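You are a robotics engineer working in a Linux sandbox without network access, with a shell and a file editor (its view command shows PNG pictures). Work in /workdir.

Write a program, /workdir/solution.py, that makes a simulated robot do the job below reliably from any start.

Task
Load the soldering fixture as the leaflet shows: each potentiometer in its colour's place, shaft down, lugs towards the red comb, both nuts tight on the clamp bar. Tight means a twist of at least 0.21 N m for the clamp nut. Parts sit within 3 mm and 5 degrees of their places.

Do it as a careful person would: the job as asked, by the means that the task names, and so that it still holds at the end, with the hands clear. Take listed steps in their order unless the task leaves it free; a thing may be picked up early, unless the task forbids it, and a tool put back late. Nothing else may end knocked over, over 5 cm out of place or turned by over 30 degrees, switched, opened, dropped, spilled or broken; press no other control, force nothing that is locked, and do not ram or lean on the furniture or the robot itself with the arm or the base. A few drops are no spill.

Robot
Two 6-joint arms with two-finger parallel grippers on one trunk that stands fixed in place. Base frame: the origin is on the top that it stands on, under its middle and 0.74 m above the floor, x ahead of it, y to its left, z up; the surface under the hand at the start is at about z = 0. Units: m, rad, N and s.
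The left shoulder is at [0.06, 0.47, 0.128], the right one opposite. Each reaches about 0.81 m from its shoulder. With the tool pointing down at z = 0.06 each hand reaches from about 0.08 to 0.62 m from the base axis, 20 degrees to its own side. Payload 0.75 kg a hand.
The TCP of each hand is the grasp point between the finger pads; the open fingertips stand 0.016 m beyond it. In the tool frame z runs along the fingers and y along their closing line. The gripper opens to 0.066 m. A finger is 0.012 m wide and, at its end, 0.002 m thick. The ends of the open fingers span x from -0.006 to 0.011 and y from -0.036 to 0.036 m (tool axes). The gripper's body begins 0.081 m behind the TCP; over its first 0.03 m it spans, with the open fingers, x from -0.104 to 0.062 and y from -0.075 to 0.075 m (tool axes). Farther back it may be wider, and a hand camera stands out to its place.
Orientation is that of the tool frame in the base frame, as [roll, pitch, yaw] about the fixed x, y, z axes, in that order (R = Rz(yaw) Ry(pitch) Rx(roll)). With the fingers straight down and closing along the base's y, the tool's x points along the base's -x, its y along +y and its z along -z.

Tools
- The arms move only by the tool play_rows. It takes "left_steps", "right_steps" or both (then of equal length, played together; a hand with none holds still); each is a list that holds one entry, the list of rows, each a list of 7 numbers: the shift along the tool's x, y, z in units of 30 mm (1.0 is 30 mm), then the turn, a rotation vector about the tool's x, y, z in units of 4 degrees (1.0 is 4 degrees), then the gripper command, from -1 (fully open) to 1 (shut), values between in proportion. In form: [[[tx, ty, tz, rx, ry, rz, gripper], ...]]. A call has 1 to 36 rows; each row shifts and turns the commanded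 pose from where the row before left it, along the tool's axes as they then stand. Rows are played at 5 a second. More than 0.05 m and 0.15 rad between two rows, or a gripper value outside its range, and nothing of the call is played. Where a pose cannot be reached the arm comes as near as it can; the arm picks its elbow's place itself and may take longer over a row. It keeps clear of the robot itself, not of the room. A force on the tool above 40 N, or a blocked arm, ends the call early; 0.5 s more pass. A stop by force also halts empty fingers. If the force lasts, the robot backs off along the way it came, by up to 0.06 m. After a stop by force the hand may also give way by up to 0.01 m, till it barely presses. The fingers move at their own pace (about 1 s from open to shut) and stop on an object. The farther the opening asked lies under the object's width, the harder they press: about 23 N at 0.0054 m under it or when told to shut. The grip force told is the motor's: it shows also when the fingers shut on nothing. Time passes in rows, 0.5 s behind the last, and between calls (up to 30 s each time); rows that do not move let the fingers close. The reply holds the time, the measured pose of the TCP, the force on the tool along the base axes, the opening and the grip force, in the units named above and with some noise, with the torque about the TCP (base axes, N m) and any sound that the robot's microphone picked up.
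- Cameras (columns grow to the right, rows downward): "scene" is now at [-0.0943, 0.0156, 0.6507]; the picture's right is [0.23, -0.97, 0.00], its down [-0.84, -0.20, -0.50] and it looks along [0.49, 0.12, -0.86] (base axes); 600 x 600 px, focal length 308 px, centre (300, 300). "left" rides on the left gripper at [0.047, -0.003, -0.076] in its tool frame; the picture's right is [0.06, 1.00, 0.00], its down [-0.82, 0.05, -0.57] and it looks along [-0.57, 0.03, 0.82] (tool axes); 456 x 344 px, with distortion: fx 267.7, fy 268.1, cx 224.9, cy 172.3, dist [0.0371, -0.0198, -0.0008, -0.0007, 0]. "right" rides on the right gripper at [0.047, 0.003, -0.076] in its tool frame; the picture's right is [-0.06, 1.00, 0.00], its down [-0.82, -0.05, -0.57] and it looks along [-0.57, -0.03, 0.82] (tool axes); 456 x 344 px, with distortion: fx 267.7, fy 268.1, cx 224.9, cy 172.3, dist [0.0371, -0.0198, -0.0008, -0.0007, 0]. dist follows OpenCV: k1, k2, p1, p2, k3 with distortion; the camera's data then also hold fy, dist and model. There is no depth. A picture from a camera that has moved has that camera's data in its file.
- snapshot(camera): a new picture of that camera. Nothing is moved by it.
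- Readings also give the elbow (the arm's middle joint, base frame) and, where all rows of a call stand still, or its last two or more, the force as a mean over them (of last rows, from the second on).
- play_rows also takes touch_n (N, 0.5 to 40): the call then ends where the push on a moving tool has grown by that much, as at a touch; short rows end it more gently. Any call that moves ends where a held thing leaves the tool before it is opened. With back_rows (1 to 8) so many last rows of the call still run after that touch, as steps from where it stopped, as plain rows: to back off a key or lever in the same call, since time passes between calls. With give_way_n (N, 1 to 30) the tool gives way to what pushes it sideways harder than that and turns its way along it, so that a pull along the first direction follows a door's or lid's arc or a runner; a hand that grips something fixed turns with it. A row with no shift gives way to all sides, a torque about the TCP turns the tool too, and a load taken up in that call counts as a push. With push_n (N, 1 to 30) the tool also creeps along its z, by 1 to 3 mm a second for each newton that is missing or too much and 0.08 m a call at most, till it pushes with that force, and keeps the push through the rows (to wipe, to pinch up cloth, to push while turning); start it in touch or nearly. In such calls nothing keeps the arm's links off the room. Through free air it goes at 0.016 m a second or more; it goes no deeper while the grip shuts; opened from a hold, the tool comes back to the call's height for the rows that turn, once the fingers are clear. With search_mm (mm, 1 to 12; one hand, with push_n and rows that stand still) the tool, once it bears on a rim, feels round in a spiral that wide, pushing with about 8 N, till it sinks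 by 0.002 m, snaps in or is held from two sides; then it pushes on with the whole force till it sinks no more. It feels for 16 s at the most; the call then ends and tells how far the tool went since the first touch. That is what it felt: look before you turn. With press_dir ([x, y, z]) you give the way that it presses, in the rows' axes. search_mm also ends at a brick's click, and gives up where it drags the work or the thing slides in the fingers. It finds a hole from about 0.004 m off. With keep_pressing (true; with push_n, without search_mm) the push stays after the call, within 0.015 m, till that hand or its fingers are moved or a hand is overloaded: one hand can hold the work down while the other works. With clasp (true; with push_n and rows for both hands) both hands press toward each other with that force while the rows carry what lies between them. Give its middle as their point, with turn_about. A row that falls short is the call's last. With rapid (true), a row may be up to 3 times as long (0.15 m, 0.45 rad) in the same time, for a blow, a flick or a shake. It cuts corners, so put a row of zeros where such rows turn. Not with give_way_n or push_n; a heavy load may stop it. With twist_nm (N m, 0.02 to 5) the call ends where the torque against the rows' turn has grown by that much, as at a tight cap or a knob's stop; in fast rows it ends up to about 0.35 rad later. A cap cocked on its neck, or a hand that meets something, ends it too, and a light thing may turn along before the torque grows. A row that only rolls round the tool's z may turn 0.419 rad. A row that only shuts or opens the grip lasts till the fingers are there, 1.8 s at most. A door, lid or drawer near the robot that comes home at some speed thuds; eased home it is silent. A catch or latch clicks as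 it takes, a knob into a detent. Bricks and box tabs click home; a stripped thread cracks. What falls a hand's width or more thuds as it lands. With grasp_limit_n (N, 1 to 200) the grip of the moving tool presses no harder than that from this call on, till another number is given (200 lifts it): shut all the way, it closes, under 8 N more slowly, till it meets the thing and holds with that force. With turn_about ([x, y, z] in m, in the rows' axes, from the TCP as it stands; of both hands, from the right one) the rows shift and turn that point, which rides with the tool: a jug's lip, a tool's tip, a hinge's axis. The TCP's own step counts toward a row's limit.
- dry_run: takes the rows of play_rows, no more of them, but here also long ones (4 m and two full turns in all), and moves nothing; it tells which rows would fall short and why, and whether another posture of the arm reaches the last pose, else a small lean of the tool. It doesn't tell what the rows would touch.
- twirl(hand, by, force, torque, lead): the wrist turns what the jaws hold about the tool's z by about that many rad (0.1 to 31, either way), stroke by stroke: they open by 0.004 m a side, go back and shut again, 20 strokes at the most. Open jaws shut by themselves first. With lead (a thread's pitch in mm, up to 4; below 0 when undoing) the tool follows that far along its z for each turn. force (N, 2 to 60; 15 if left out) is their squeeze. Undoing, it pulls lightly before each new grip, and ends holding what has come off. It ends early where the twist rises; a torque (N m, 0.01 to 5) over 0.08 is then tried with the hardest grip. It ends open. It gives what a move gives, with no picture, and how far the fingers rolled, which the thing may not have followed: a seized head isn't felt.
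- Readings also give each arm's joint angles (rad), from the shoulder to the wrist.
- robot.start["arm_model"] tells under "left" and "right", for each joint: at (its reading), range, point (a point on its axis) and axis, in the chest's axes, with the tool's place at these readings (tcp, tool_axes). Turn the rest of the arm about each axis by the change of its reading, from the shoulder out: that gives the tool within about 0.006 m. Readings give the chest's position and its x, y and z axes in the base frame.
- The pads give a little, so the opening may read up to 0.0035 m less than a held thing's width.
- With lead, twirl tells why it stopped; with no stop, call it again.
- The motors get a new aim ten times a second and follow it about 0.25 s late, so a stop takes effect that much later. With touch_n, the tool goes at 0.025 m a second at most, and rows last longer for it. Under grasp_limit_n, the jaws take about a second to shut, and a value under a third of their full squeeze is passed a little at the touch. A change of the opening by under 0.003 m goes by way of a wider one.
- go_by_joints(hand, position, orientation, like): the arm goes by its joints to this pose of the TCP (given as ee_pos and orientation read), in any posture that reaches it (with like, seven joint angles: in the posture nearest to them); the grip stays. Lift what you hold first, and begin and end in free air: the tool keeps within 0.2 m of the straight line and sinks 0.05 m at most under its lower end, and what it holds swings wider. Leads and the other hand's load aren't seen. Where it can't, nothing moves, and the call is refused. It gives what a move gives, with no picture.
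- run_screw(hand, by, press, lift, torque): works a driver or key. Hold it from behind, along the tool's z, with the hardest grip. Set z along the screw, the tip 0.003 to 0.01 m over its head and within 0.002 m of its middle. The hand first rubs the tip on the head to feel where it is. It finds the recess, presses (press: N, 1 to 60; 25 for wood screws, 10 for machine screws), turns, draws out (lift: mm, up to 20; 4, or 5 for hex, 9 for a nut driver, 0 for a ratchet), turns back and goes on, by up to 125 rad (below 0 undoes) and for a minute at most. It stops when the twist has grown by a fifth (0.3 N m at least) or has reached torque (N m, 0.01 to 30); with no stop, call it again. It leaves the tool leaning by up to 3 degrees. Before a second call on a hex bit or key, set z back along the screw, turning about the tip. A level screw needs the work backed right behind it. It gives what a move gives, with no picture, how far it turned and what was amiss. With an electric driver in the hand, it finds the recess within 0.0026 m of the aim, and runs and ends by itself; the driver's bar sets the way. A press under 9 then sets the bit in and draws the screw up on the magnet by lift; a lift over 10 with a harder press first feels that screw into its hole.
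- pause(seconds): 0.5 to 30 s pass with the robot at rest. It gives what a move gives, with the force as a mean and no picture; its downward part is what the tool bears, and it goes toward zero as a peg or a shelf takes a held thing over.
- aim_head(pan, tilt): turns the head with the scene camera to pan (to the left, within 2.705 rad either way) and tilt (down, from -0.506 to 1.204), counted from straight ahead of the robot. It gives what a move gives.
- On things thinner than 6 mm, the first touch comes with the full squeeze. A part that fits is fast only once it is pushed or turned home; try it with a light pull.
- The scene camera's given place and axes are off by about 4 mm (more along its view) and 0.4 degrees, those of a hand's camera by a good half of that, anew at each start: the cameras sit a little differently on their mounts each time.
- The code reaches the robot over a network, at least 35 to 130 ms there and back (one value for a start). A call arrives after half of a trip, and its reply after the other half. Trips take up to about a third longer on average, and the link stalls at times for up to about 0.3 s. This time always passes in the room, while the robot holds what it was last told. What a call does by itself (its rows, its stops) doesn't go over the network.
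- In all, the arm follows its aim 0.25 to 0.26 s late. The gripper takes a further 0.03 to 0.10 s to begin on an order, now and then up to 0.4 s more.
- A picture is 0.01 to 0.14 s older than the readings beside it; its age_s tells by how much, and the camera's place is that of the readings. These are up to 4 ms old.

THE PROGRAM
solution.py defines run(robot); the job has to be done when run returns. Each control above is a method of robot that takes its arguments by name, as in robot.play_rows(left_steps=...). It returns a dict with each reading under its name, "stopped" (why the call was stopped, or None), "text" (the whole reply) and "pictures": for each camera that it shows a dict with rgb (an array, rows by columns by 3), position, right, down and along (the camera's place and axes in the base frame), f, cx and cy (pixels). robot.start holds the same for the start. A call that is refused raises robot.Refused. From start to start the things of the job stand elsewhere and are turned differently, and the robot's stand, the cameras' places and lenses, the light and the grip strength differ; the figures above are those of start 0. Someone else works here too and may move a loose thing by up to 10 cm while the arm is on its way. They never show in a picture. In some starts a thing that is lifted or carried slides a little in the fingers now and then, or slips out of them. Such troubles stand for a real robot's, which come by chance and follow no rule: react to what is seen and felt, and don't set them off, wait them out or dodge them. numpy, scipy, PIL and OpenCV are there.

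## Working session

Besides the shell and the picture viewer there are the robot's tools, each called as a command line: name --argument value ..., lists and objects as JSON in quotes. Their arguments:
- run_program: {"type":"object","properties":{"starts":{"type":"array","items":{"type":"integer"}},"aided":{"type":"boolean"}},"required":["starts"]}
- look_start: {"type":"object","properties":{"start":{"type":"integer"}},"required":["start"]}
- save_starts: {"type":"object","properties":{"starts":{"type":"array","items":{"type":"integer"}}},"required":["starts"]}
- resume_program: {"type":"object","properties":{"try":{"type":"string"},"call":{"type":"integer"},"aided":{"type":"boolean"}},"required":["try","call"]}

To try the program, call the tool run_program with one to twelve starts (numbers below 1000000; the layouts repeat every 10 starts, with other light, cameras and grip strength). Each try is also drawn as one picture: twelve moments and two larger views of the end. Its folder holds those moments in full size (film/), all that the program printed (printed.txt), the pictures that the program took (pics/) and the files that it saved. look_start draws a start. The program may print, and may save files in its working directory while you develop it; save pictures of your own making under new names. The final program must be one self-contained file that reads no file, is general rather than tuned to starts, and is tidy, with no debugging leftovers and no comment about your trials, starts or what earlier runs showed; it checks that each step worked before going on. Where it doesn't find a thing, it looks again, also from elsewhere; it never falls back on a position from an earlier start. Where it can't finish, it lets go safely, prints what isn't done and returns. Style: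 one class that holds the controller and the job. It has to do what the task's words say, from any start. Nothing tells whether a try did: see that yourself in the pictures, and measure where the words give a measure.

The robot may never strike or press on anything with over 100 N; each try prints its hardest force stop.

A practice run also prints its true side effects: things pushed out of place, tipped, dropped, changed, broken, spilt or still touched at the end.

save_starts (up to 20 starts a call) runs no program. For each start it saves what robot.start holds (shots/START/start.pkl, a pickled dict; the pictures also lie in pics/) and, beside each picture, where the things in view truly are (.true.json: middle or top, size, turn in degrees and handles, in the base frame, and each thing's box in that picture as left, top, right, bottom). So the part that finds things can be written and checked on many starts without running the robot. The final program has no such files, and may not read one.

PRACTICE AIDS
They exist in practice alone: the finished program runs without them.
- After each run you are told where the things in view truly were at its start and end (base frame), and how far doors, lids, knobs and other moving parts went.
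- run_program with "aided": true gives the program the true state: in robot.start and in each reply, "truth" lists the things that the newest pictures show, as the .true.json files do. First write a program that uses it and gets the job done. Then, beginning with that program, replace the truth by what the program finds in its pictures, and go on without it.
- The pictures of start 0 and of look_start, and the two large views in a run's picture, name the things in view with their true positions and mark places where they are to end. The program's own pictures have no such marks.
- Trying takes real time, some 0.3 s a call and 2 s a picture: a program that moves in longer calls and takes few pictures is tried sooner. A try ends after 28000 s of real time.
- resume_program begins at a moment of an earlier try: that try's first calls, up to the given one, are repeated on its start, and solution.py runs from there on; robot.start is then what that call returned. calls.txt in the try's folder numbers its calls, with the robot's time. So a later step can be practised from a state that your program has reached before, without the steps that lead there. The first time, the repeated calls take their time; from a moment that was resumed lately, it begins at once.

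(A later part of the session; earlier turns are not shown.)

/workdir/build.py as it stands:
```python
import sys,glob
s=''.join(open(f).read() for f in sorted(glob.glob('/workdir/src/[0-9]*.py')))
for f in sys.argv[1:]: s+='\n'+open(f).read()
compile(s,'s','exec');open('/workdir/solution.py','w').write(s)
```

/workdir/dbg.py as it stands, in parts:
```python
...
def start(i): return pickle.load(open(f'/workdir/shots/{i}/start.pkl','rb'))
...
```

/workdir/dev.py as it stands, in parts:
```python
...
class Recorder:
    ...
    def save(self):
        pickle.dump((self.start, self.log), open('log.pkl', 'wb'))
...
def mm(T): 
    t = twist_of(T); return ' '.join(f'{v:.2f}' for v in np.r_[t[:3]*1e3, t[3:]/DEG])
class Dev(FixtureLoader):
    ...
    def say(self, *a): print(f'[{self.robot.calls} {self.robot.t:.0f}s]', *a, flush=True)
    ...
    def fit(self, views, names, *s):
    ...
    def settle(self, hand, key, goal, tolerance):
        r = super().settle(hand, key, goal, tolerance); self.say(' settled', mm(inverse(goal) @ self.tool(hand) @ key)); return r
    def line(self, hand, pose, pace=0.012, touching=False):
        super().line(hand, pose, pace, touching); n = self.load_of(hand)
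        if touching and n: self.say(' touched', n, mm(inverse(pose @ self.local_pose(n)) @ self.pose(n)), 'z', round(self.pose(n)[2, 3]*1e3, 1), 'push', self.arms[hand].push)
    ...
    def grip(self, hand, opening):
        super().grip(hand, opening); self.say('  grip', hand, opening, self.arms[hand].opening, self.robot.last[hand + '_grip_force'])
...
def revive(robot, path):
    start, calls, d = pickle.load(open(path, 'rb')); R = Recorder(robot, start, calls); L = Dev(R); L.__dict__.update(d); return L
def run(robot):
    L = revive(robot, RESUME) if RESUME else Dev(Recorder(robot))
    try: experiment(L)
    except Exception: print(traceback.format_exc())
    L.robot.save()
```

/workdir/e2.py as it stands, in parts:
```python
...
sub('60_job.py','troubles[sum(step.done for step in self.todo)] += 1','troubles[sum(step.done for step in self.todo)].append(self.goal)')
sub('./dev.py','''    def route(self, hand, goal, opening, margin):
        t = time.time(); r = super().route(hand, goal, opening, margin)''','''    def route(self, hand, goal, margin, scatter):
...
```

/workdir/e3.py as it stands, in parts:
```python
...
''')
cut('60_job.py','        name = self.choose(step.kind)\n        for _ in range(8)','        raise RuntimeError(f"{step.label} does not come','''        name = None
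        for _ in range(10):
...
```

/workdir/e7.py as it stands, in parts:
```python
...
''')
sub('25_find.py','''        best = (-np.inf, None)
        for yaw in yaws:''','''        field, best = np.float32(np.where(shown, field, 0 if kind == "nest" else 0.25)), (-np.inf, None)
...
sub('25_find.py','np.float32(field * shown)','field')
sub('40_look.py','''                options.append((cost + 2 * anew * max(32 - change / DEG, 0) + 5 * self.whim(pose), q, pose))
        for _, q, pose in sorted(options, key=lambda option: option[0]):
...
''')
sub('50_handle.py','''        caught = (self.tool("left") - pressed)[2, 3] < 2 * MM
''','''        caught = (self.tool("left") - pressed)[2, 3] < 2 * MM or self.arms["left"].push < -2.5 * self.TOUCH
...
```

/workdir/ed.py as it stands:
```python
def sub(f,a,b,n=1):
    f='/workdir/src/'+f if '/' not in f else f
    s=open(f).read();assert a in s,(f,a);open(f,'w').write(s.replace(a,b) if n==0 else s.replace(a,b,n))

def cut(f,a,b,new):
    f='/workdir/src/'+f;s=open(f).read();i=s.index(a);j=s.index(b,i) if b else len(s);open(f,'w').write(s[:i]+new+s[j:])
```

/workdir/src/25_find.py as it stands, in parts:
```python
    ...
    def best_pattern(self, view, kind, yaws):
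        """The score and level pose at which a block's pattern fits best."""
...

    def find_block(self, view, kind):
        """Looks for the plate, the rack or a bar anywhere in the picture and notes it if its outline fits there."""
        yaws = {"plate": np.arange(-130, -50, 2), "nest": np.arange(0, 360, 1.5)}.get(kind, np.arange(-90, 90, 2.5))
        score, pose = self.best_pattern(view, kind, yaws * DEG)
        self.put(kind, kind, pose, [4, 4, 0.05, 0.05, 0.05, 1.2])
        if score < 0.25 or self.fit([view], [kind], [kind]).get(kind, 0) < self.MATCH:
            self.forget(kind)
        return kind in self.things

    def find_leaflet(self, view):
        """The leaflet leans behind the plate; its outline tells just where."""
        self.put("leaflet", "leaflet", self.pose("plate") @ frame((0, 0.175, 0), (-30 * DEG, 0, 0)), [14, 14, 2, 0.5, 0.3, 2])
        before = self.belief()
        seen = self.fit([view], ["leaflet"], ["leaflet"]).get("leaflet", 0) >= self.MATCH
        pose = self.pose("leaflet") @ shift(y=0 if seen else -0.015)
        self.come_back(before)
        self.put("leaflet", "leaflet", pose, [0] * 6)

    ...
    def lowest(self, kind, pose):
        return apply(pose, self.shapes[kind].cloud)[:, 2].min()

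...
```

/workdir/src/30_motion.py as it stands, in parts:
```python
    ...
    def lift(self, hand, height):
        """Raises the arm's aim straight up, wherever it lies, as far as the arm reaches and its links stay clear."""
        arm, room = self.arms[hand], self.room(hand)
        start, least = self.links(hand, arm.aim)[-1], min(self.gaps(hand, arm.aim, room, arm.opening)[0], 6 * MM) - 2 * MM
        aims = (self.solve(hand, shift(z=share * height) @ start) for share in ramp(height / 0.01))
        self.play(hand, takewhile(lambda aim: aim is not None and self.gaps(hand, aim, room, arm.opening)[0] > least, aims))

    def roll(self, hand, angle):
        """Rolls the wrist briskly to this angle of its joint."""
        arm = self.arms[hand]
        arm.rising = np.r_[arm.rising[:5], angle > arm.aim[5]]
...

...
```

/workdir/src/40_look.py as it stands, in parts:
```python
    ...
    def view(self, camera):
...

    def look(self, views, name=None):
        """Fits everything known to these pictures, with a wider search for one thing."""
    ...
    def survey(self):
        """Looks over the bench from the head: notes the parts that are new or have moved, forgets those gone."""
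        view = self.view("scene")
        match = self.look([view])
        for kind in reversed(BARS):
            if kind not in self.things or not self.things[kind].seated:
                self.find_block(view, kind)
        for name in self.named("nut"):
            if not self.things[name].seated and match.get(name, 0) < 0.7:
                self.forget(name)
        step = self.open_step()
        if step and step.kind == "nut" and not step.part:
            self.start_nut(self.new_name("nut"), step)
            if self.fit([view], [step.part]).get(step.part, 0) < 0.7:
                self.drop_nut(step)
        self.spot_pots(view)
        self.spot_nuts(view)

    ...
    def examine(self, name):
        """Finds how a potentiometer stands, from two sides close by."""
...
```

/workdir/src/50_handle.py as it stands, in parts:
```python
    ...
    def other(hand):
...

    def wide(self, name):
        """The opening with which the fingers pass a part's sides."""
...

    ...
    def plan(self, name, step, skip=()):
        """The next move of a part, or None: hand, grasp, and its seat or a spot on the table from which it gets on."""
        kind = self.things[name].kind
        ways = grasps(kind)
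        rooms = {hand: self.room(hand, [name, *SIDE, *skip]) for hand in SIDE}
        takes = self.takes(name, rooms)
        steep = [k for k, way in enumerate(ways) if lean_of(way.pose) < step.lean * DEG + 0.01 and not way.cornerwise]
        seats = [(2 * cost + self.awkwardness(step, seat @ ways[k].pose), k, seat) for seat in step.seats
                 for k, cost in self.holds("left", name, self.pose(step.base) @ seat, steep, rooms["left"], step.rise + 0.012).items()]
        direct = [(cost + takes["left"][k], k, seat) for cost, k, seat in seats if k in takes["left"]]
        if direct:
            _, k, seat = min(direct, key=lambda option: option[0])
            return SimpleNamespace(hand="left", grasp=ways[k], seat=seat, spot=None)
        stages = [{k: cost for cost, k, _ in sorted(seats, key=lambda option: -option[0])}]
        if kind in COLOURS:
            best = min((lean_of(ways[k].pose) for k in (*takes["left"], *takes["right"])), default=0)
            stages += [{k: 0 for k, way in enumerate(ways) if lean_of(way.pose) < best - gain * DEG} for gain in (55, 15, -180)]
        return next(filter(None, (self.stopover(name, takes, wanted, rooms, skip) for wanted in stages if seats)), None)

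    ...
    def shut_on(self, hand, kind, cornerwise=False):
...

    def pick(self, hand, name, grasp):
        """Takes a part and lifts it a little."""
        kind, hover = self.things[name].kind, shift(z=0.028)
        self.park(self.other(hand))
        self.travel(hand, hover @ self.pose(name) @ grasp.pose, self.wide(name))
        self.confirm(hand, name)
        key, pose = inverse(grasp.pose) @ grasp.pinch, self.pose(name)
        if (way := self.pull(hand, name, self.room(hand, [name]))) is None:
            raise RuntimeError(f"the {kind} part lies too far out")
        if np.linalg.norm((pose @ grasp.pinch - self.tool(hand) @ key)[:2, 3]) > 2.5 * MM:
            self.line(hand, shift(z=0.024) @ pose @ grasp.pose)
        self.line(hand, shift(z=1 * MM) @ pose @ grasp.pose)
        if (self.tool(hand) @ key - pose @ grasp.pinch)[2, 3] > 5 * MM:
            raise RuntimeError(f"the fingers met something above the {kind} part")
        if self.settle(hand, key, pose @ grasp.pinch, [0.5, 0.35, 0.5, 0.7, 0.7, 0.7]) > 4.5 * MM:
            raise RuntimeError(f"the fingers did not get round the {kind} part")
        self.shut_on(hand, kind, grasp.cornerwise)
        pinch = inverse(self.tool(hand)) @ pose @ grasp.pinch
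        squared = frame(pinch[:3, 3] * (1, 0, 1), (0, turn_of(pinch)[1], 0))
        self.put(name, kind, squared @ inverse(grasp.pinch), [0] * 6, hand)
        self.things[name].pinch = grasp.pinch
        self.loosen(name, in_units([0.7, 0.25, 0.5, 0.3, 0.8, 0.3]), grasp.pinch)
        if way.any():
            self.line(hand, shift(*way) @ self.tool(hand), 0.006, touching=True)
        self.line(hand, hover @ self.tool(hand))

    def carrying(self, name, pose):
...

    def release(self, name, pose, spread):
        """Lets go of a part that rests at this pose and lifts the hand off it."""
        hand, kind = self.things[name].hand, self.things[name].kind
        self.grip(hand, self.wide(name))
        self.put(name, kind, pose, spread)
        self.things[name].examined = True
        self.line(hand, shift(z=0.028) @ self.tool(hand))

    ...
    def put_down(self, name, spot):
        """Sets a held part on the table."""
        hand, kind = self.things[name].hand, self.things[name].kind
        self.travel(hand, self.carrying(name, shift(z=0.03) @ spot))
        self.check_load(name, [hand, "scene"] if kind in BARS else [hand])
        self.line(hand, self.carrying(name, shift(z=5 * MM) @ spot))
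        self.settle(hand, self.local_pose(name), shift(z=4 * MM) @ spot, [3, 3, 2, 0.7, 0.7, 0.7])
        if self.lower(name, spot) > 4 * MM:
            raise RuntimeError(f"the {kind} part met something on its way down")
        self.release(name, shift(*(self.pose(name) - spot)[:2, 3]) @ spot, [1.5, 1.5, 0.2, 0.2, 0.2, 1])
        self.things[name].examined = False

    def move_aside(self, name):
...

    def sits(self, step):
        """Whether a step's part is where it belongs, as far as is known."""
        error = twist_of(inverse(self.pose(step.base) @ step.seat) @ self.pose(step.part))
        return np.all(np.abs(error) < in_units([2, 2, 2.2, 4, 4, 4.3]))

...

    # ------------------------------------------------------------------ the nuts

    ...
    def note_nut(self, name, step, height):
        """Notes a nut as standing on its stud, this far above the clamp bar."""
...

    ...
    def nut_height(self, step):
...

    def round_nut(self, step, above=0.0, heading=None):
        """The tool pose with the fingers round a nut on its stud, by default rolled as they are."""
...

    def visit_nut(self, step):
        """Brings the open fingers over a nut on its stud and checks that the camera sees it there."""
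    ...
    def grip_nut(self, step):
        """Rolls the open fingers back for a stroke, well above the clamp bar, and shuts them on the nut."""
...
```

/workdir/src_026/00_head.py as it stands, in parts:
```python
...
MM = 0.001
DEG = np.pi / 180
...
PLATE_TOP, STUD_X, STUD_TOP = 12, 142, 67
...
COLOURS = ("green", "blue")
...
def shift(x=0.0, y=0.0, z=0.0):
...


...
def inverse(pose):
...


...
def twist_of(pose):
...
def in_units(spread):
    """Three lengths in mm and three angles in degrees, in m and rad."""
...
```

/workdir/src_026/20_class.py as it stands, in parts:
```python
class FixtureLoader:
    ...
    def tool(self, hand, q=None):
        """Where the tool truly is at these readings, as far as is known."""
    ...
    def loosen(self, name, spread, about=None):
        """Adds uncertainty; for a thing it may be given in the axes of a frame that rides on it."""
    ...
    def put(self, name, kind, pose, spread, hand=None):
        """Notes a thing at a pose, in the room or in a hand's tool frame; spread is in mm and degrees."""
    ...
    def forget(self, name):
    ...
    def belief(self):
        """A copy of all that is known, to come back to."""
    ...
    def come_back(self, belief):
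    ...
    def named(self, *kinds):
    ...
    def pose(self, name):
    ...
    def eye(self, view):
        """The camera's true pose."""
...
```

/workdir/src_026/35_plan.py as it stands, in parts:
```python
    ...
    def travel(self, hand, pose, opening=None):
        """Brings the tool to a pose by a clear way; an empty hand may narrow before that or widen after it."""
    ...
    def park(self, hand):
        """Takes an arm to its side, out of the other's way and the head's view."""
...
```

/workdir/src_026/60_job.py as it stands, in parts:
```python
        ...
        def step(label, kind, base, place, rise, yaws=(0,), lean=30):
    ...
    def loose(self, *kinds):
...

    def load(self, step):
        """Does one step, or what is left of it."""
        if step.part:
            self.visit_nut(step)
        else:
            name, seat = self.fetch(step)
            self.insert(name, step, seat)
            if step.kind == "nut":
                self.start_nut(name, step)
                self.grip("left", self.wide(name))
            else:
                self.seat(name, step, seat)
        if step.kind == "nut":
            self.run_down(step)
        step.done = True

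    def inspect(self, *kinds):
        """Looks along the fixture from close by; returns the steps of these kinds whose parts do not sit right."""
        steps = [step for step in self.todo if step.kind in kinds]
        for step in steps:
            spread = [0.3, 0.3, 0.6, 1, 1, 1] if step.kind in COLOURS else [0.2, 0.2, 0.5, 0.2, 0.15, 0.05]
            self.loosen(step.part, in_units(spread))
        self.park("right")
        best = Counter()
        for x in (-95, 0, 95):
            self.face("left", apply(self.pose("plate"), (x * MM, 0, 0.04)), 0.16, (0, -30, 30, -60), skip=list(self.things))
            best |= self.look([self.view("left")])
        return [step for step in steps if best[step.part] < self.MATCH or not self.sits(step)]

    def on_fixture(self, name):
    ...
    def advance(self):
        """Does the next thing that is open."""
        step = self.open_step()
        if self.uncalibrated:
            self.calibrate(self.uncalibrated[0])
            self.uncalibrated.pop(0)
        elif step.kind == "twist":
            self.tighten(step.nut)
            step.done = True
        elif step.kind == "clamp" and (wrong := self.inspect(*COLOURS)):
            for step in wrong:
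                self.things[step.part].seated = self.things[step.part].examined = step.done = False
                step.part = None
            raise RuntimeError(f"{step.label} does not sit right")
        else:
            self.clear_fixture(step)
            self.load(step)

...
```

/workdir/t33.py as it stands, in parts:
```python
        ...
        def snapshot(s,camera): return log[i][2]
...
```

```bash
cd /workdir && cat > e8.py <<'E'
from ed import *
cut('25_find.py','    def find_block(','    def find_leaflet(','''    def find_block(self, view, kind, former=0.0):
        """Looks for the plate, the rack or a bar anywhere in the picture and notes it if its outline fits there,
        and no worse than it did at its former place."""
        yaws = {"plate": np.arange(-130, -50, 2), "nest": np.arange(0, 360, 1.5)}.get(kind, np.arange(-90, 90, 2.5))
        (score, pose), before = self.best_pattern(view, kind, yaws * DEG), self.belief()
        self.put(kind, kind, pose, [4, 4, 0.05, 0.05, 0.05, 1.2])
        if score < 0.25 or self.fit([view], [kind], [kind]).get(kind, 0) < max(self.MATCH, former - 0.03):
            if former < self.MATCH:
                self.forget(kind)
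            else:
                self.come_back(before)
        return kind in self.things

''')
sub('40_look.py','''                self.find_block(view, kind)
        for name in self.named("nut"):''','''                self.find_block(view, kind, match.get(kind, 0))
        for name in self.named("nut"):''')
cut('50_handle.py','    def sits(','    # ------------------------------------------------------------------ the nuts','''    def sits(self, name, step, seat):
        """Whether a part is on a step's seat, as far as is known."""
        error = twist_of(inverse(self.pose(step.base) @ seat) @ self.pose(name))
        return np.all(np.abs(error) < in_units([2, 2, 2.2, 4, 4, 4.3]))

    def note_seated(self, name, step, seat):
        """Notes a part as on a step's seat, within the play that it has there."""
        spread = [0.5, 0.5, 1, 1.5, 1.5, 2] if step.kind in COLOURS else [0.4, 0.4, 0.5, 0.5, 0.15, 0.2]
        self.put(name, step.kind, self.pose(step.base) @ seat, spread)
        self.things[name].seated = self.things[name].examined = True
        step.part, step.seat = name, seat

    def unseat(self, step):
        """Notes that a step's part has to be looked at and loaded again."""
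        self.things[step.part].seated = self.things[step.part].examined = step.done = False
        step.part = None

    def seat(self, name, step, seat):
        """Lets go of a part on its seat and checks how it sits."""
        self.release(name, self.pose(step.base) @ seat)
        self.note_seated(name, step, seat)
        if self.look([self.view("left")], name).get(name, 0) < self.MATCH or not self.sits(name, step, seat):
            self.unseat(step)
            raise RuntimeError(f"{step.label} does not sit right")

''')
sub('50_handle.py','def release(self, name, pose, spread):','def release(self, name, pose):')
sub('50_handle.py','''        self.put(name, kind, pose, spread)
        self.things[name].examined = True
''','''        self.put(name, kind, pose, [1.5, 1.5, 0.2, 0.2, 0.2, 1])
''')
sub('50_handle.py','''@ spot, [1.5, 1.5, 0.2, 0.2, 0.2, 1])
        self.things[name].examined = False
''','''@ spot)
''')
sub('50_handle.py','''        self.line(hand, hover @ self.tool(hand))
''','''        threaded = kind not in COLOURS and self.on_fixture(name)
        self.line(hand, shift(z=max(0.028, threaded * ((STUD_TOP + 8) * MM - self.lowest(kind, pose)))) @ self.tool(hand))
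''')
sub('50_handle.py','''        kind, hover = self.things[name].kind, shift(z=0.028)
        self.park(self.other(hand))
        self.travel(hand, hover @ self.pose(name)''','''        kind = self.things[name].kind
        self.park(self.other(hand))
        self.travel(hand, shift(z=0.028) @ self.pose(name)''')
sub('60_job.py','''        for step in steps:
            spread = [0.3, 0.3, 0.6, 1, 1, 1] if step.kind in COLOURS else [0.2, 0.2, 0.5, 0.2, 0.15, 0.05]
            self.loosen(step.part, in_units(spread))
''','''        for step in steps:
            self.note_seated(step.part, step, step.seat)
''')
sub('60_job.py','not self.sits(step)]','not self.sits(step.part, step, step.seat)]')
sub('60_job.py','''                self.things[step.part].seated = self.things[step.part].examined = step.done = False
                step.part = None
''','''                self.unseat(step)
''')
sub('60_job.py','''    def load(self, step):
        """Does one step, or what is left of it."""
        if step.part:
            self.visit_nut(step)
        else:
''','''    def adopt(self, step):
        """Takes a loose part that a close look shows to sit on this step's seat as loaded."""
        for name in self.loose(step.kind):
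            if name in self.things and self.on_fixture(name):
                self.examine(name)
                for seat in step.seats:
                    if self.sits(name, step, seat):
                        self.note_seated(name, step, seat)
                        return True
        return False

    def load(self, step):
        """Does one step, or what is left of it."""
        if step.kind == "nut" and step.part:
            self.visit_nut(step)
        elif step.kind == "nut" or not self.adopt(step):
''')
sub('./dev.py','''    def release(self, name, pose, spread):
        self.say('release', name, mm(inverse(pose) @ self.pose(name))); super().release(name, pose, spread)''','''    def release(self, name, pose):
        self.say('release', name, mm(inverse(pose) @ self.pose(name))); super().release(name, pose)''')
sub('./dev.py','''    def sits(self, step):
        r = super().sits(step); self.say('SITS', step.part, r, mm(inverse(self.pose(step.base) @ step.seat) @ self.pose(step.part))); return r''','''    def sits(self, name, step, seat):
        r = super().sits(name, step, seat); self.say('SITS', name, r, mm(inverse(self.pose(step.base) @ seat) @ self.pose(name))); return r''')
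E
python e8.py; cat story.py; cat drop.py
```

```text
import sys,re,ast,numpy as np
from scipy.spatial.transform import Rotation as R
for run in sys.argv[1:]:
    print('==',run);known={}
    for l in open(f'runs/{run}/printed.txt'):
        h=l.split(']')[0]+']'
        if 'SURVEY' in l:
            d=ast.literal_eval(l.split('SURVEY ')[1]);ch=[]
            for n,p in d.items():
                if known and (n not in known or np.hypot(*np.subtract(p,known[n])[:2])>12): ch.append(f"{n} {known.get(n,['new'])[:2]}->{p[:2]}")
                known[n]=p
            for n in list(known):
                if n not in d: ch.append(f'{n} gone {known.pop(n)[:2]}')
            if ch: print(h,'  ; '.join(ch).replace('.0',''))
        elif ' identify ' in l:
            w=l.split('identify ')[1].split();v=np.array(w[3:],float);t=np.degrees(np.arccos(R.from_rotvec(np.radians(v[3:])).as_matrix()[2,2]));n=' '.join(w[:2])
            if t>10 or w[2]=='False': print(h,'identify',n,w[2],v[:3].round(),'tilt',round(t))
            known[n]=v[:3].round().tolist()
        elif ' SITS ' in l and 'True' in l: known.pop(l.split('SITS ')[1].split(' True')[0],0)
        elif ' plan ' in l and 'spot' in l:
            n=re.search(r'plan (\w+( \d+)?) -?\d+\.\d\d',l).group(1);known[n]=[round(float(x)) for x in l.split('spot ')[1].split()[:3]]
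        elif l.startswith('trouble') or '!!' in l: print('   ',l.strip()[:130])
RESUME=None
def true_pots(L):
    return [t for t in L.robot.last_truth if 'potent' in t['name']] if hasattr(L.robot,'last_truth') else []
def report(L,name):
    T=[t for n,k,r in L.robot.log[-1:] for t in r.get('truth',[]) if 'potent' in t['name']]
    P=L.pose(name);c=apply(P,(0,-.006,.016))
    if T:
        t=min(T,key=lambda t:np.linalg.norm(c-t['centre']))
        L.say('TRUTH',name,'est tilt %.1f'%(np.arccos(P[2,2])/DEG),'up',P[2,:3],'yaw %.0f'%(np.arctan2(P[1,0],P[0,0])/DEG),'d',(c-t['centre'])*1e3,'true',t.get('tilt'),t.get('yaw'),t.get('foot_top_z'))
_ident=Dev.identify
def ident(self,views,name):
    r=_ident(self,views,name)
    if r: report(self,name)
    return r
Dev.identify=ident
def toss(L,name,rng):
    if not L.things[name].examined: L.examine(name)
    kind=L.things[name].kind;room=L.room('left',[name,*SIDE])
    takes=L.holds('left',name,L.pose(name),range(len(grasps(kind))),room)
    if not takes: return
    k=min(takes,key=lambda k:takes[k]+3*rng.random());L.pick('left',name,grasps(kind)[k])
    for spot in L.spots(name,'left')[:60]:
        for _ in range(10):
            T=tool_down((*spot[:2,3],rng.uniform(.045,.07)),rng.uniform(0,6.28),rng.uniform(-.7,.7))
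            q=L.reach('left',T)
            if q is not None and np.all(L.gaps('left',q,L.room('left'),.03,name)>(.02,.02,.012)):
                L.travel('left',T);L.grip('left',.03);L.forget(name);L.lift('left',.04);return
    raise RuntimeError('no spot')
def experiment(L):
    print('wall',time.strftime('%X'));rng=np.random.default_rng(int(abs(L.robot.start['left_ee_pos'][0])*1e4))
    L.find_fixture()
    while L.uncalibrated: L.advance()
    for k in range(8):
        try:
            names=[n for n in L.loose(*COLOURS) if not L.on_fixture(n)]
            toss(L,names[0],rng)
        except RuntimeError as e: print('trouble(toss):',e);L.recover()
        if k%4==3: L.recover()
    try: L.work()
    except (RuntimeError, L.robot.Refused) as e: print('trouble:',e)
    L.finish();print('wall',time.strftime('%X'))
```

```bash
cd /workdir && for f in runs/0*_start*/printed.txt; do if grep -q "held thing left" $f; then echo "== $f"; grep -n -B12 "!!.*held thing left" $f | grep -E "plan |!!|in hand" | cut -c1-170 | sed -E 's/\{.*\}//' ; fi; done; ls -d runs/0*_start* | wc -l; grep -l "fixture is loaded" runs/0*_start*/printed.txt | wc -l; grep -h "shifted in the" runs/0*/printed.txt | sort | uniq -c
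```

```text
== runs/018_start0/printed.txt
84-[418 690s]   fit 104 ['left']  dl -0.07 -0.07 -0.24 0.10 0.01 -0.06 | in hand 0.27 -0.40 -0
86-[420 692s]   fit 105 ['left']  dl -0.23 0.27 -0.08 0.01 0.02 0.03 | in hand 0.03 -0.08 -0.1
94:   !! play_rows ['t: 699.6', 'stopped in row 7 (left hand): the held thing left the tool; the commanded pose is now the measured one']
== runs/024_start12/printed.txt
345:   !! play_rows ['t: 458.0', 'stopped in row 10 (left hand): the held thing left the tool; the commanded pose is now the measured one']
== runs/024_start13/printed.txt
148:   !! play_rows ['t: 186.4', 'heard: thud', 'stopped in row 19 (left hand): the held thing left the tool; the commanded pose is now the measured one']
== runs/026_start36/printed.txt
468-[296 522s] plan blue 6 394.21 318.88 -0.07 -0.81 -0.25 40.43 left grasp 2.60 0.00 42.00 0.00 180.00 0.00 seat 1.1
480:   !! play_rows ['t: 545.8', 'heard: thud', 'stopped in row 28 (left hand): the held thing left the tool; the commanded pose is now the measured one']
910-[589 1063s]   fit 194 ['left'] {'plate': 0.99, 'rack': 0.95, 'clamp': 0.92, 'comb': 0.94, 'nest': 0.81, 'green 2': 0.0, 'green 3': 0.23, 'green 4': 0.67, 'blue 7': 0.
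912-[591 1065s]   fit 195 ['left'] {'plate': 0.97, 'clamp': 0.91, 'comb': 0.91, 'nest': 0.83, 'green 2': 0.0, 'green 3': 0.27, 'green 4': 0.73, 'blue 7': 0.0, 'blue 8': 0
919:   !! play_rows ['t: 1074.5', 'stopped in row 1 (left hand): the held thing left the tool; the commanded pose is now the measured one']
60
17
      2     raise RuntimeError(f"the {thing.kind} part has shifted in the fingers")
      2 RuntimeError: the nut part has shifted in the fingers
      1 trouble: the blue part has shifted in the fingers
      4 trouble: the green part has shifted in the fingers
```

```bash
cd /workdir && for r in 024_start12:345 024_start13:148; do sed -n "1,${r#*:}p" runs/${r%:*}/printed.txt | grep " plan " | tail -1 | cut -c1-150; done; sed -n 468,486p runs/026_start36/printed.txt | cut -c1-200; echo; grep -h "in hand" runs/02[456]_start*/printed.txt | sed -E "s/.*\{'([a-z]+)[^}]*\}.*in hand/\1/" | awk '{m=sqrt($2*$2+$4*$4); if (m>3||$6>4||$6<-4) print}' | head -40
```

```text
[205 434s] plan comb 134.25 -45.91 0.00 0.00 0.00 80.00 left grasp -2.60 0.00 22.00 -180.00 0.00 0.00 seat 0.2
[296 522s] plan blue 6 394.21 318.88 -0.07 -0.81 -0.25 40.43 left grasp 2.60 0.00 42.00 0.00 180.00 0.00 seat 1.1
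[297 526s]   grip left 0.027 0.0269 0.2
[297 526s]   route left 0.018000000000000002 2 [395.82 321.05  69.93] [-0.41  0.13  1.95  0.    1.04 -1.13] 0.1
[298 532s]   glide l 25  dq [ 3.75  0.83  1.58 -6.88 -3.77  4.96] miss mm [ 0.22  0.1  -0.7 ] F [0.6, 0.1, 1.6]
[299 532s]   fit 115 ['left'] {'plate': 1.0, 'rack': 0.99, 'blue 6': 0.95} dl 0.35 0.31 0.09 0.01 -0.22 -0.03
[300 534s]   glide l 5  dq [ 0.45 -2.33  3.74 -2.73 -3.69 -2.57] miss mm [-0.51 -0.09 -0.08] F [-0.2, 0.1, 1.9]
[301 535s]   glide l 1  dq [ 0.59 -0.98  1.46  2.51 -2.13 -1.99] miss mm [ 0.22  0.59 -0.01] F [-0.1, -0.7, 0.8]
[302 536s]   glide l 1  dq [ 0.72  2.62 -0.26 -3.04 -1.84  1.51] miss mm [ 0.14 -0.31 -0.88] F [0.0, -1.2, 2.1]
[302 536s]  settled 0.12 -0.31 0.88 0.31 0.11 -0.06
[303 537s]   grip left 0 0.0152 33.3
[304 539s]   glide l 5  dq [ 0.61  3.15  5.41 -1.14 -5.73  1.95] miss mm [-0.84  0.38 -2.56] F [0.5, 0.1, -2.4]
[304 539s]   route left 0.018000000000000002 3 [350.25 168.05  89.19] [-0.81  0.26  1.69  0.02  1.19  0.74] 0.7
   !! play_rows ['t: 545.8', 'heard: thud', 'stopped in row 28 (left hand): the held thing left the tool; the commanded pose is now the measured one']
trouble: the left arm stopped: stopped in row 28 (left hand): the held thing left the tool; the commanded pose is now the measured one
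[305 546s] CHECKPOINT recover 305
[307 548s]   grip left 0.025 0.025 0.1
[308 549s]   route left 0.018000000000000002 2 [330. 420. 280.] [-0.17 -0.27  1.68  0.01  1.73 -0.19] 0.1
[309 553s]   glide l 15  dq [ 2.69  8.5  -6.01  4.64 12.85 10.27] miss mm [-0.07  1.68 -0.52] F [3.9, -1.0, 2.5]
[310 553s]   fit 116 ['scene'] {'plate': 0.97, 'rack': 0.99, 'clamp': 0.99, 'comb': 0.82, 'nest': 0.64, 'nut 9': 1.0, 'nut 10': 1.0}

plate 0.22 0.24 -3.22 0.17 -0.99 -0.03
green 0.21 11.72 5.19 15.64 -0.36 -0.08
green 0.13 9.20 3.51 11.66 -0.16 -0.05
green 0.09 11.34 4.67 14.68 -0.22 -0.06
green -0.17 8.45 3.22 10.16 0.25 0.10
green 0.11 8.01 3.18 9.84 -0.41 -0.13
green 0.13 7.35 3.06 8.90 -0.26 -0.09
green -0.05 11.08 4.25 14.04 0.00 -0.01
green 0.03 7.59 3.00 9.00 -0.22 -0.08
green 1.56 0.66 -4.82 1.67 0.35 -0.46
green -6.81 0.11 -0.14 -0.07 9.41 -0.06
blue -7.74 0.41 -0.48 0.18 19.03 0.04
blue 0.24 7.89 3.00 8.91 -0.45 -0.19
green 7.69 0.06 -2.12 0.11 -2.68 -0.01
[233 471s]   fit 115 ['left'] {} dl 0.00 0.00 0.00 0.00 0.00 0.00 | in hand 0.00 0.00 0.00 0.00 0.00 0.00
green -0.19 1.34 -7.71 0.29 0.00 -0.17
plate -3.58 -0.00 -0.89 0.02 5.66 -0.04
plate 3.53 0.03 0.04 0.14 -0.42 -0.03
plate 2.88 0.01 -0.06 0.01 -4.67 -0.04
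plate 3.37 -0.06 -1.21 -0.01 -5.24 0.11
plate 1.63 -0.16 -2.91 -0.23 -1.09 -0.06
plate 0.31 -0.14 -3.06 0.49 0.14 -0.09
```

```bash
cd /workdir && sed -n 330,352p runs/024_start12/printed.txt | cut -c1-170; echo; sed -n 128,156p runs/024_start13/printed.txt | cut -c1-170; tail -3 runs/024_start13/printed.txt | cut -c1-200; tail -3 runs/024_start12/printed.txt | cut -c1-200; sed -n 84,96p runs/018_start0/printed.txt | cut -c1-170
```

```text
[205 434s] plan comb 134.25 -45.91 0.00 0.00 0.00 80.00 left grasp -2.60 0.00 22.00 -180.00 0.00 0.00 seat 0.2
[205 434s]   route right 0.018 3 [ 330. -420.  280.] [ 0.2  -0.24  1.65 -0.03  1.72  0.15] 0.3
[206 439s]   glide r 18  dq [ 0.6   2.79  0.59  0.56 -2.75 -4.95] miss mm [ 0.81  0.44 -0.96] F [3.9, 1.0, 1.4]
[206 439s]   route left 0.018 3 [133.8  -48.47  50.  ] [-1.41  0.67  1.16 -0.    1.32  0.26] 0.3
[207 446s]   glide l 21  dq [-2.06 -3.07  7.33  1.68  0.14 -0.18] miss mm [-1.02  1.67 -0.52] F [0.0, -1.5, 2.1]
[209 446s]   fit 97 ['left', 'scene'] {'plate': 1.0, 'comb': 0.94, 'clamp': 1.0} dl 0.36 -0.15 -1.05 -0.03 0.01 0.04
[210 448s]   glide l 5  dq [ 1.88 -3.17  6.15 -3.6  -3.02 -0.85] miss mm [ 0.16  0.92 -0.09] F [0.1, -1.8, 1.0]
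[211 449s]   glide l 1  dq [ 0.41  1.71  1.87 -3.61  0.68  4.78] miss mm [-0.6   0.79 -1.42] F [-0.9, -1.7, 1.3]
[212 450s]   glide l 1  dq [ 0.07  1.86  5.1  -0.88  0.14  3.79] miss mm [-0.42  1.7  -2.41] F [-1.2, 5.5, 0.3]
[213 451s]   glide l 1  dq [-0.21  0.3   6.24  3.39 -2.93 -3.12] miss mm [ 0.3   1.37 -1.93] F [-0.2, 5.8, -0.6]
[214 452s]   glide l 1  dq [ 0.13  0.38  1.44  1.63 -0.36 -3.99] miss mm [ 0.3   0.45 -0.61] F [-0.3, 5.1, -0.3]
[214 452s]  settled 0.53 0.24 0.60 0.22 -0.02 -0.21
[215 453s]   grip left 0 0.0134 24.9
[216 455s]   glide l 5  dq [-0.86  0.49 -0.59 -0.56  2.5  -0.76] miss mm [-0.61  0.28 -0.08] F [-0.5, 1.0, -4.6]
[216 455s]   route left 0.018 3 [225.07 130.5   60.6 ] [-1.1   0.21  1.89  0.    1.05 -2.74] 0.6
   !! play_rows ['t: 458.0', 'stopped in row 10 (left hand): the held thing left the tool; the commanded pose is now the measured one']
trouble: the left arm stopped: stopped in row 10 (left hand): the held thing left the tool; the commanded pose is now the measured one
[217 458s] CHECKPOINT recover 217
[219 461s]   grip left 0.025 0.025 0.1
[221 463s]   route left 0.018 2 [330. 420. 280.] [-0.17 -0.24  1.65 -0.    1.73 -0.24] 0.0
[222 468s]   glide l 15  dq [-3.61 -1.63 -9.05 -0.47  1.79 -2.92] miss mm [ 0.56 -1.22  3.15] F [2.9, -1.5, 1.6]
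[223 468s]   fit 98 ['scene'] {'plate': 0.98, 'rack': 1.0, 'nest': 0.79, 'clamp': 0.99, 'nut 9': 1.0, 'nut 10': 1.0}
[223 468s]   fit 99 ['scene'] {'comb': 0.99}

[71 162s]   fit 44 ['left'] {'plate': 0.71, 'rack': 1.0} dl 0.27 -0.41 0.06 -0.05 -0.00 -0.06
[71 162s]   route left 0.018 2 [297.55 329.64  85.07] [-0.59  0.04  2.04  0.16  1.32 -2.78] 0.0
[72 166s]   glide l 15  dq [ 0.1   0.18  2.64 -1.54 -2.67  4.79] miss mm [-0.49 -0.02 -0.78] F [-1.7, 1.5, -0.8]
[73 166s]   fit 45 ['left'] {'plate': 1.0, 'rack': 1.0} dl 0.41 -0.28 -0.51 -0.04 -0.00 -0.02
[73 166s]   fit 46 ['left', 'left'] {'green 4': 0.91} dl -0.01 0.02 -0.01 0.01 0.00 -0.00
[73 166s]   fit 47 ['left', 'left'] {'green 4': 0.9} dl -0.01 -0.02 -0.00 -0.01 0.01 0.00
[73 166s]   fit 48 ['left', 'left'] {'green 4': 0.66} dl -0.02 -0.00 0.00 -0.00 0.01 0.01
[73 166s]   fit 49 ['left', 'left'] {'green 4': 0.94} dl -0.03 0.05 -0.02 0.02 0.01 -0.00
[73 166s] identify green 4 True 293.27 347.12 3.96 0.76 -7.89 99.24
[73 166s] TRUTH green 4 est tilt 7.0 up [ 0.09 -0.08  0.99] yaw 100 d [-9.94 -3.52  0.35] true 5 99.0 [0.003, 0.037]
[73 166s]   route left 0.018 3 [295.09 344.02  70.44] [-0.48 -0.03  2.17  0.06  1.15 -0.71] 0.4
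[74 174s]   glide l 22  dq [-1.43 -0.14 -3.51 -2.27  5.45 -8.41] miss mm [-0.2  -0.8   0.98] F [-0.5, -0.6, 2.5]
[75 174s]   fit 50 ['left'] {'plate': 0.54, 'rack': 0.98, 'green 4': 0.95} dl 0.16 0.14 -0.28 0.03 0.08 -0.05
[76 176s]   glide l 5  dq [ 1.23 -0.36  1.84 -2.47  0.24  1.09] miss mm [-0.69  0.28 -0.31] F [2.4, -1.5, 2.0]
[77 177s]   glide l 1  dq [-3.29 -1.38  3.02  5.26  0.96 -2.33] miss mm [-1.06  0.52 -0.22] F [-0.4, 0.7, 1.9]
[78 178s]   glide l 1  dq [-0.25  1.32  0.73  0.79 -2.82  4.09] miss mm [ 0.18 -0.04 -0.58] F [0.6, -0.1, 0.9]
[78 178s]  settled -0.06 -0.17 0.90 0.02 -0.30 0.29
[79 179s]   grip left 0 0.0153 33.5
[80 181s]   glide l 5  dq [-0.24  3.33  4.35 -1.06 -5.72 -1.42] miss mm [-0.69  0.05 -2.07] F [0.0, -0.1, -2.6]
[80 181s]   route left 0.018 3 [ 98.   138.08  55.14] [-1.52  0.07  2.11  0.25  0.97 -1.6 ] 0.5
   !! play_rows ['t: 186.4', 'heard: thud', 'stopped in row 19 (left hand): the held thing left the tool; the commanded pose is now the measured one']
trouble(toss): the left arm stopped: stopped in row 19 (left hand): the held thing left the tool; the commanded pose is now the measured one
[81 186s] CHECKPOINT recover 81
[83 189s]   grip left 0.025 0.0249 0.0
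[85 192s]   route left 0.018 2 [330. 420. 280.] [-0.18 -0.22  1.63  0.04  1.75 -0.23] 0.0
[86 195s]   glide l 12  dq [ 3.16 -0.12  4.43  1.89 -2.42  2.47] miss mm [ 0.01  1.31 -1.28] F [-0.6, 0.0, -2.6]
[87 195s]   fit 51 ['scene'] {'plate': 0.98, 'rack': 0.99, 'nest': 0.83, 'comb': 0.98, 'clamp': 1.0, 'nut 9': 1.0, 'nut 10': 1.0}
[87 195s]   fit 52 ['scene'] {'nest': 0.84}
[87 195s]   fit 53 ['scene'] {'comb': 0.96}
trouble: no hand can bring the blue potentiometer for place 8 to its place
Not done: the blue potentiometer for place 8, the clamp bar, the left nut, the right nut, tightening the right nut, tightening the left nut
wall 22:13:54
[407 836s]   glide l 16  dq [ 0.32  3.22 -6.9  -2.71  7.1   1.79] miss mm [ 0.05 -0.46  1.13] F [3.6, -0.3, 2.5]
Not done: the green potentiometer for place 4, the green potentiometer for place 7, the blue potentiometer for place 3, the blue potentiometer for place 5, the blue potentiometer for place 6, the blue
wall 21:48:54
[418 690s]   fit 104 ['left'] {'plate': 0.94, 'nest': 0.86, 'clamp': 0.97, 'blue 6': 0.38, 'nut 10': 0.97} dl -0.07 -0.07 -0.24 0.10 0.01 -0.06 | in hand 0.27 -0.40 -0.27
[419 692s]   glide l 4  dq [ 0.84  1.85  0.61 -0.51  1.75 -0.96] miss mm [ 0.07  0.65 -1.18] F [0.5, -0.6, 0.8]
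[420 692s]   fit 105 ['left'] {'plate': 0.94, 'nest': 0.86, 'clamp': 0.99, 'blue 6': 0.25, 'nut 10': 0.98} dl -0.23 0.27 -0.08 0.01 0.02 0.03 | in hand 0.03 -0.08 -0.13 -
[421 693s]   glide l 1  dq [-2.3   7.01 -7.01 -3.36  7.83 -1.76] miss mm [-1.86 -0.59 -1.71] F [-3.2, 7.0, 1.2]
[422 694s]   glide l 1  dq [-0.07 -0.34  0.91 -7.45 -0.74  7.9 ] miss mm [-1.38 -0.66 -0.11] F [1.1, -1.7, 5.8]
[423 695s]   glide l 1  dq [ 1.18 -0.64  1.49  3.46 -0.77  2.74] miss mm [ 1.12  0.73 -0.08] F [-0.6, -0.6, 1.8]
[424 696s]   glide l 1  dq [0.04 0.34 2.43 5.02 0.1  0.05] miss mm [ 0.66  0.96 -0.89] F [-0.4, 2.3, 2.0]
[424 696s]  settled 0.74 1.06 -2.76 0.56 0.18 -0.01
[425 698s]   glide l 4 touch dq [ 3.13 -9.53  5.28 -2.81 -1.16  0.5 ] miss mm [0.77 1.01 3.61] F [4.9, -5.7, 0.6]
[425 698s]  touched nut 10 0.79 0.89 3.60 -0.35 0.00 0.16 z 66.4 push 0.6
   !! play_rows ['t: 699.6', 'stopped in row 7 (left hand): the held thing left the tool; the commanded pose is now the measured one']
trouble: the left arm stopped: stopped in row 7 (left hand): the held thing left the tool; the commanded pose is now the measured one
[426 700s] CHECKPOINT recover 426
```

```bash
cd /workdir && python - <<'E'
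from ed import *
sub('./dev.py','''def run(robot):
    L = revive(robot, RESUME) if RESUME else Dev(Recorder(robot))
    try: experiment(L)
    except Exception: print(traceback.format_exc())
    L.robot.save()''','''def run(robot):
    import sys, contextlib
    with open('out.txt', 'w') as f, contextlib.redirect_stdout(f):
        L = revive(robot, RESUME(robot) if callable(RESUME) else RESUME) if RESUME else Dev(Recorder(robot))
        try: experiment(L)
        except Exception: print(traceback.format_exc())
        L.robot.save()
    print(''.join(l[:110].rstrip() + '\\n' for l in open('out.txt') if l.startswith(('trouble', 'Not done', 'The fix', 'Traceback', 'REFUSED', 'FAULT')))[-700:])''')
sub('./story.py',"open(f'runs/{run}/printed.txt')","open((glob.glob(f'runs/{run}/out.txt')+[f'runs/{run}/printed.txt'])[0])")
sub('./story.py',"import sys,","import glob,sys,")
sub('./story.py',"l.startswith('trouble')","l.startswith(('trouble','FAULT','Not done','The fix','Traceback'))")
E
cat > nutx.py <<'E'
RESUME=lambda robot: '/workdir/runs/026_start31/cp_%d.pkl'%(583 if robot.start['t']>900 else 406)
def truth(L,tag):
    r=L.robot.snapshot(camera='scene');r2=L.robot.snapshot(camera='left')
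    L.say('TRUTH',tag,{(t['name'],tuple(t['centre']),t['yaw'],t.get('tilt'),tuple(t['foot_top_z'])) for t in r.get('truth',[])+r2.get('truth',[]) if 'clamp' in t['name']})
def fine(L,step,strokes,limit):
    arm=L.arms['left']
    for _ in range(strokes):
        L.grip_nut(step);seen=[];stop=False
        for angle in np.arange(arm.aim[5]+0.22,2.5,0.22):
            L.roll('left',angle);seen.append('%.2f/%.1f'%(arm.twist,arm.opening*1e3))
            if arm.twist>limit: stop=True;break
        L.say('FINE',step.label,' '.join(seen));L.grip('left',L.wide(step.part));truth(L,'stroke')
        L.note_nut(step.part,step,max(L.nut_height(step)-0.0008,0 if 'clamp' in L.things and L.things['clamp'].seated else -.01))
        if stop: break
    L.lift('left',.028)
def experiment(L):
    left,right=[s for s in L.todo if s.kind=='nut']
    if L.things['clamp'].seated:
        truth(L,'begin');L.visit_nut(left)
        for _ in range(4):
            L.line('left',L.round_nut(left,.006));L.roll('left',2.5);L.line('left',L.round_nut(left,.001),.005)
            L.settle('left',np.eye(4),L.round_nut(left),[.7,.7,1.2,1,1,10]);L.shut_on('left','nut');L.roll('left',-2.5);L.grip('left',L.wide(left.part))
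            L.note_nut(left.part,left,L.nut_height(left)+.0008)
        L.lift('left',.028);truth(L,'undone')
        L.visit_nut(right);fine(L,right,6,.42)
        L.visit_nut(left);fine(L,left,10,.6)
        L.visit_nut(right);fine(L,right,2,.6)
    else:
        L.load(left);truth(L,'run down');L.visit_nut(left);fine(L,left,8,.42)
E
python build.py dev.py nutx.py
```

```text
(no output)
```

resume_program --try "026_start31" --call 406 --aided true

```text
start 31: the program ran to its end; ended at 811 s after 119 calls; force stops 0; side effects: none; picture: runs/027_start31/film.png
truly, at the start (base frame, m): nest bar middle [0.224, -0.045, 0.013], turned 4.0 degrees; clamp bar middle [0.252, -0.11, 0.007], turned 0.0 degrees; lead comb middle [0.315, -0.159, 0.014], turned -4.0 degrees; green potentiometer middle [0.193, 0.241, 0.016], turned -79.0 degrees; green potentiometer middle [0.412, 0.235, 0.016], turned -93.0 degrees; blue potentiometer middle [0.292, 0.531, 0.016], turned 51.0 degrees; green potentiometer middle [0.197, 0.316, 0.016], turned 99.0 degrees; blue potentiometer middle [0.348, 0.576, 0.016], turned -82.0 degrees; blue potentiometer middle [0.154, 0.377, 0.016], turned 43.0 degrees; green potentiometer middle [0.199, 0.165, 0.016], turned -40.0 degrees; blue potentiometer middle [0.377, 0.332, 0.016], turned -28.0 degrees; clamp nut middle [0.375, 0.018, 0.008], turned -26.0 degrees; clamp nut middle [0.364, 0.128, 0.008], turned 135.0 degrees; thumb nut middle [0.403, -0.418, 0.008], turned 90.0 degrees; thumb nut middle [0.338, -0.418, 0.008], turned 90.0 degrees; potentiometer rack middle [0.288, 0.455, 0.012], turned -90.0 degrees
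truly, at the end (base frame, m): nest bar middle [0.299, 0.18, 0.025], turned -90.0 degrees; clamp bar middle [0.225, -0.207, 0.007], turned -19.0 degrees; lead comb middle [0.233, 0.18, 0.026], turned -90.0 degrees; green potentiometer middle [0.293, 0.257, 0.03], turned -90.0 degrees; green potentiometer middle [0.293, 0.195, 0.03], turned -90.0 degrees; blue potentiometer middle [0.292, 0.134, 0.03], turned -90.0 degrees; green potentiometer middle [0.292, 0.102, 0.03], turned -90.0 degrees; blue potentiometer middle [0.293, 0.071, 0.03], turned -90.0 degrees; blue potentiometer middle [0.293, 0.164, 0.03], turned -90.0 degrees; green potentiometer middle [0.292, 0.288, 0.03], turned -91.0 degrees; blue potentiometer middle [0.293, 0.226, 0.03], turned -90.0 degrees; clamp nut middle [0.375, 0.018, 0.008], turned -26.0 degrees; clamp nut middle [0.298, 0.322, 0.067], turned -136.0 degrees; potentiometer rack middle [0.288, 0.455, 0.012], turned -90.0 degrees; spacer middle [0.273, -0.418, 0.017], turned 90.0 degrees; thumb nut middle [0.338, -0.418, 0.008], turned 90.0 degrees
```

resume_program --try "026_start31" --call 583 --aided true

```text
start 31: the program ran to its end; ended at 1276 s after 306 calls; force stops 1, the hardest at 43 N; side effects: row nut1 is still touched; picture: runs/028_start31/film.png
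truly, at the start (base frame, m): nest bar middle [0.224, -0.045, 0.013], turned 4.0 degrees; clamp bar middle [0.252, -0.11, 0.007], turned 0.0 degrees; lead comb middle [0.315, -0.159, 0.014], turned -4.0 degrees; green potentiometer middle [0.193, 0.241, 0.016], turned -79.0 degrees; green potentiometer middle [0.412, 0.235, 0.016], turned -93.0 degrees; blue potentiometer middle [0.292, 0.531, 0.016], turned 51.0 degrees; green potentiometer middle [0.197, 0.316, 0.016], turned 99.0 degrees; blue potentiometer middle [0.348, 0.576, 0.016], turned -82.0 degrees; blue potentiometer middle [0.154, 0.377, 0.016], turned 43.0 degrees; green potentiometer middle [0.199, 0.165, 0.016], turned -40.0 degrees; blue potentiometer middle [0.377, 0.332, 0.016], turned -28.0 degrees; clamp nut middle [0.375, 0.018, 0.008], turned -26.0 degrees; clamp nut middle [0.364, 0.128, 0.008], turned 135.0 degrees; thumb nut middle [0.403, -0.418, 0.008], turned 90.0 degrees; thumb nut middle [0.338, -0.418, 0.008], turned 90.0 degrees; potentiometer rack middle [0.288, 0.455, 0.012], turned -90.0 degrees
truly, at the end (base frame, m): nest bar middle [0.299, 0.18, 0.025], turned -90.0 degrees; clamp bar middle [0.299, 0.18, 0.053], turned -90.0 degrees; lead comb middle [0.233, 0.18, 0.026], turned -90.0 degrees; green potentiometer middle [0.293, 0.257, 0.03], turned -90.0 degrees; green potentiometer middle [0.293, 0.195, 0.03], turned -90.0 degrees; green potentiometer middle [0.292, 0.288, 0.03], turned -91.0 degrees; blue potentiometer middle [0.293, 0.226, 0.03], turned -90.0 degrees; clamp nut middle [0.298, 0.038, 0.067], turned 46.0 degrees; clamp nut middle [0.298, 0.322, 0.067], turned -135.0 degrees; potentiometer rack middle [0.288, 0.455, 0.012], turned -90.0 degrees;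 spacer middle [0.273, -0.418, 0.017], turned 90.0 degrees; thumb nut middle [0.338, -0.418, 0.008], turned 90.0 degrees; dimmer board middle [0.308, -0.315, 0.029], turned 0.0 degrees; thumb nut middle [0.403, -0.418, 0.008], turned 90.0 degrees; spacer middle [0.208, -0.418, 0.017], turned 90.0 degrees; fixture leaflet middle [0.571, 0.189, 0.133], turned -87.0 degrees
Traceback (most recent call last):
```

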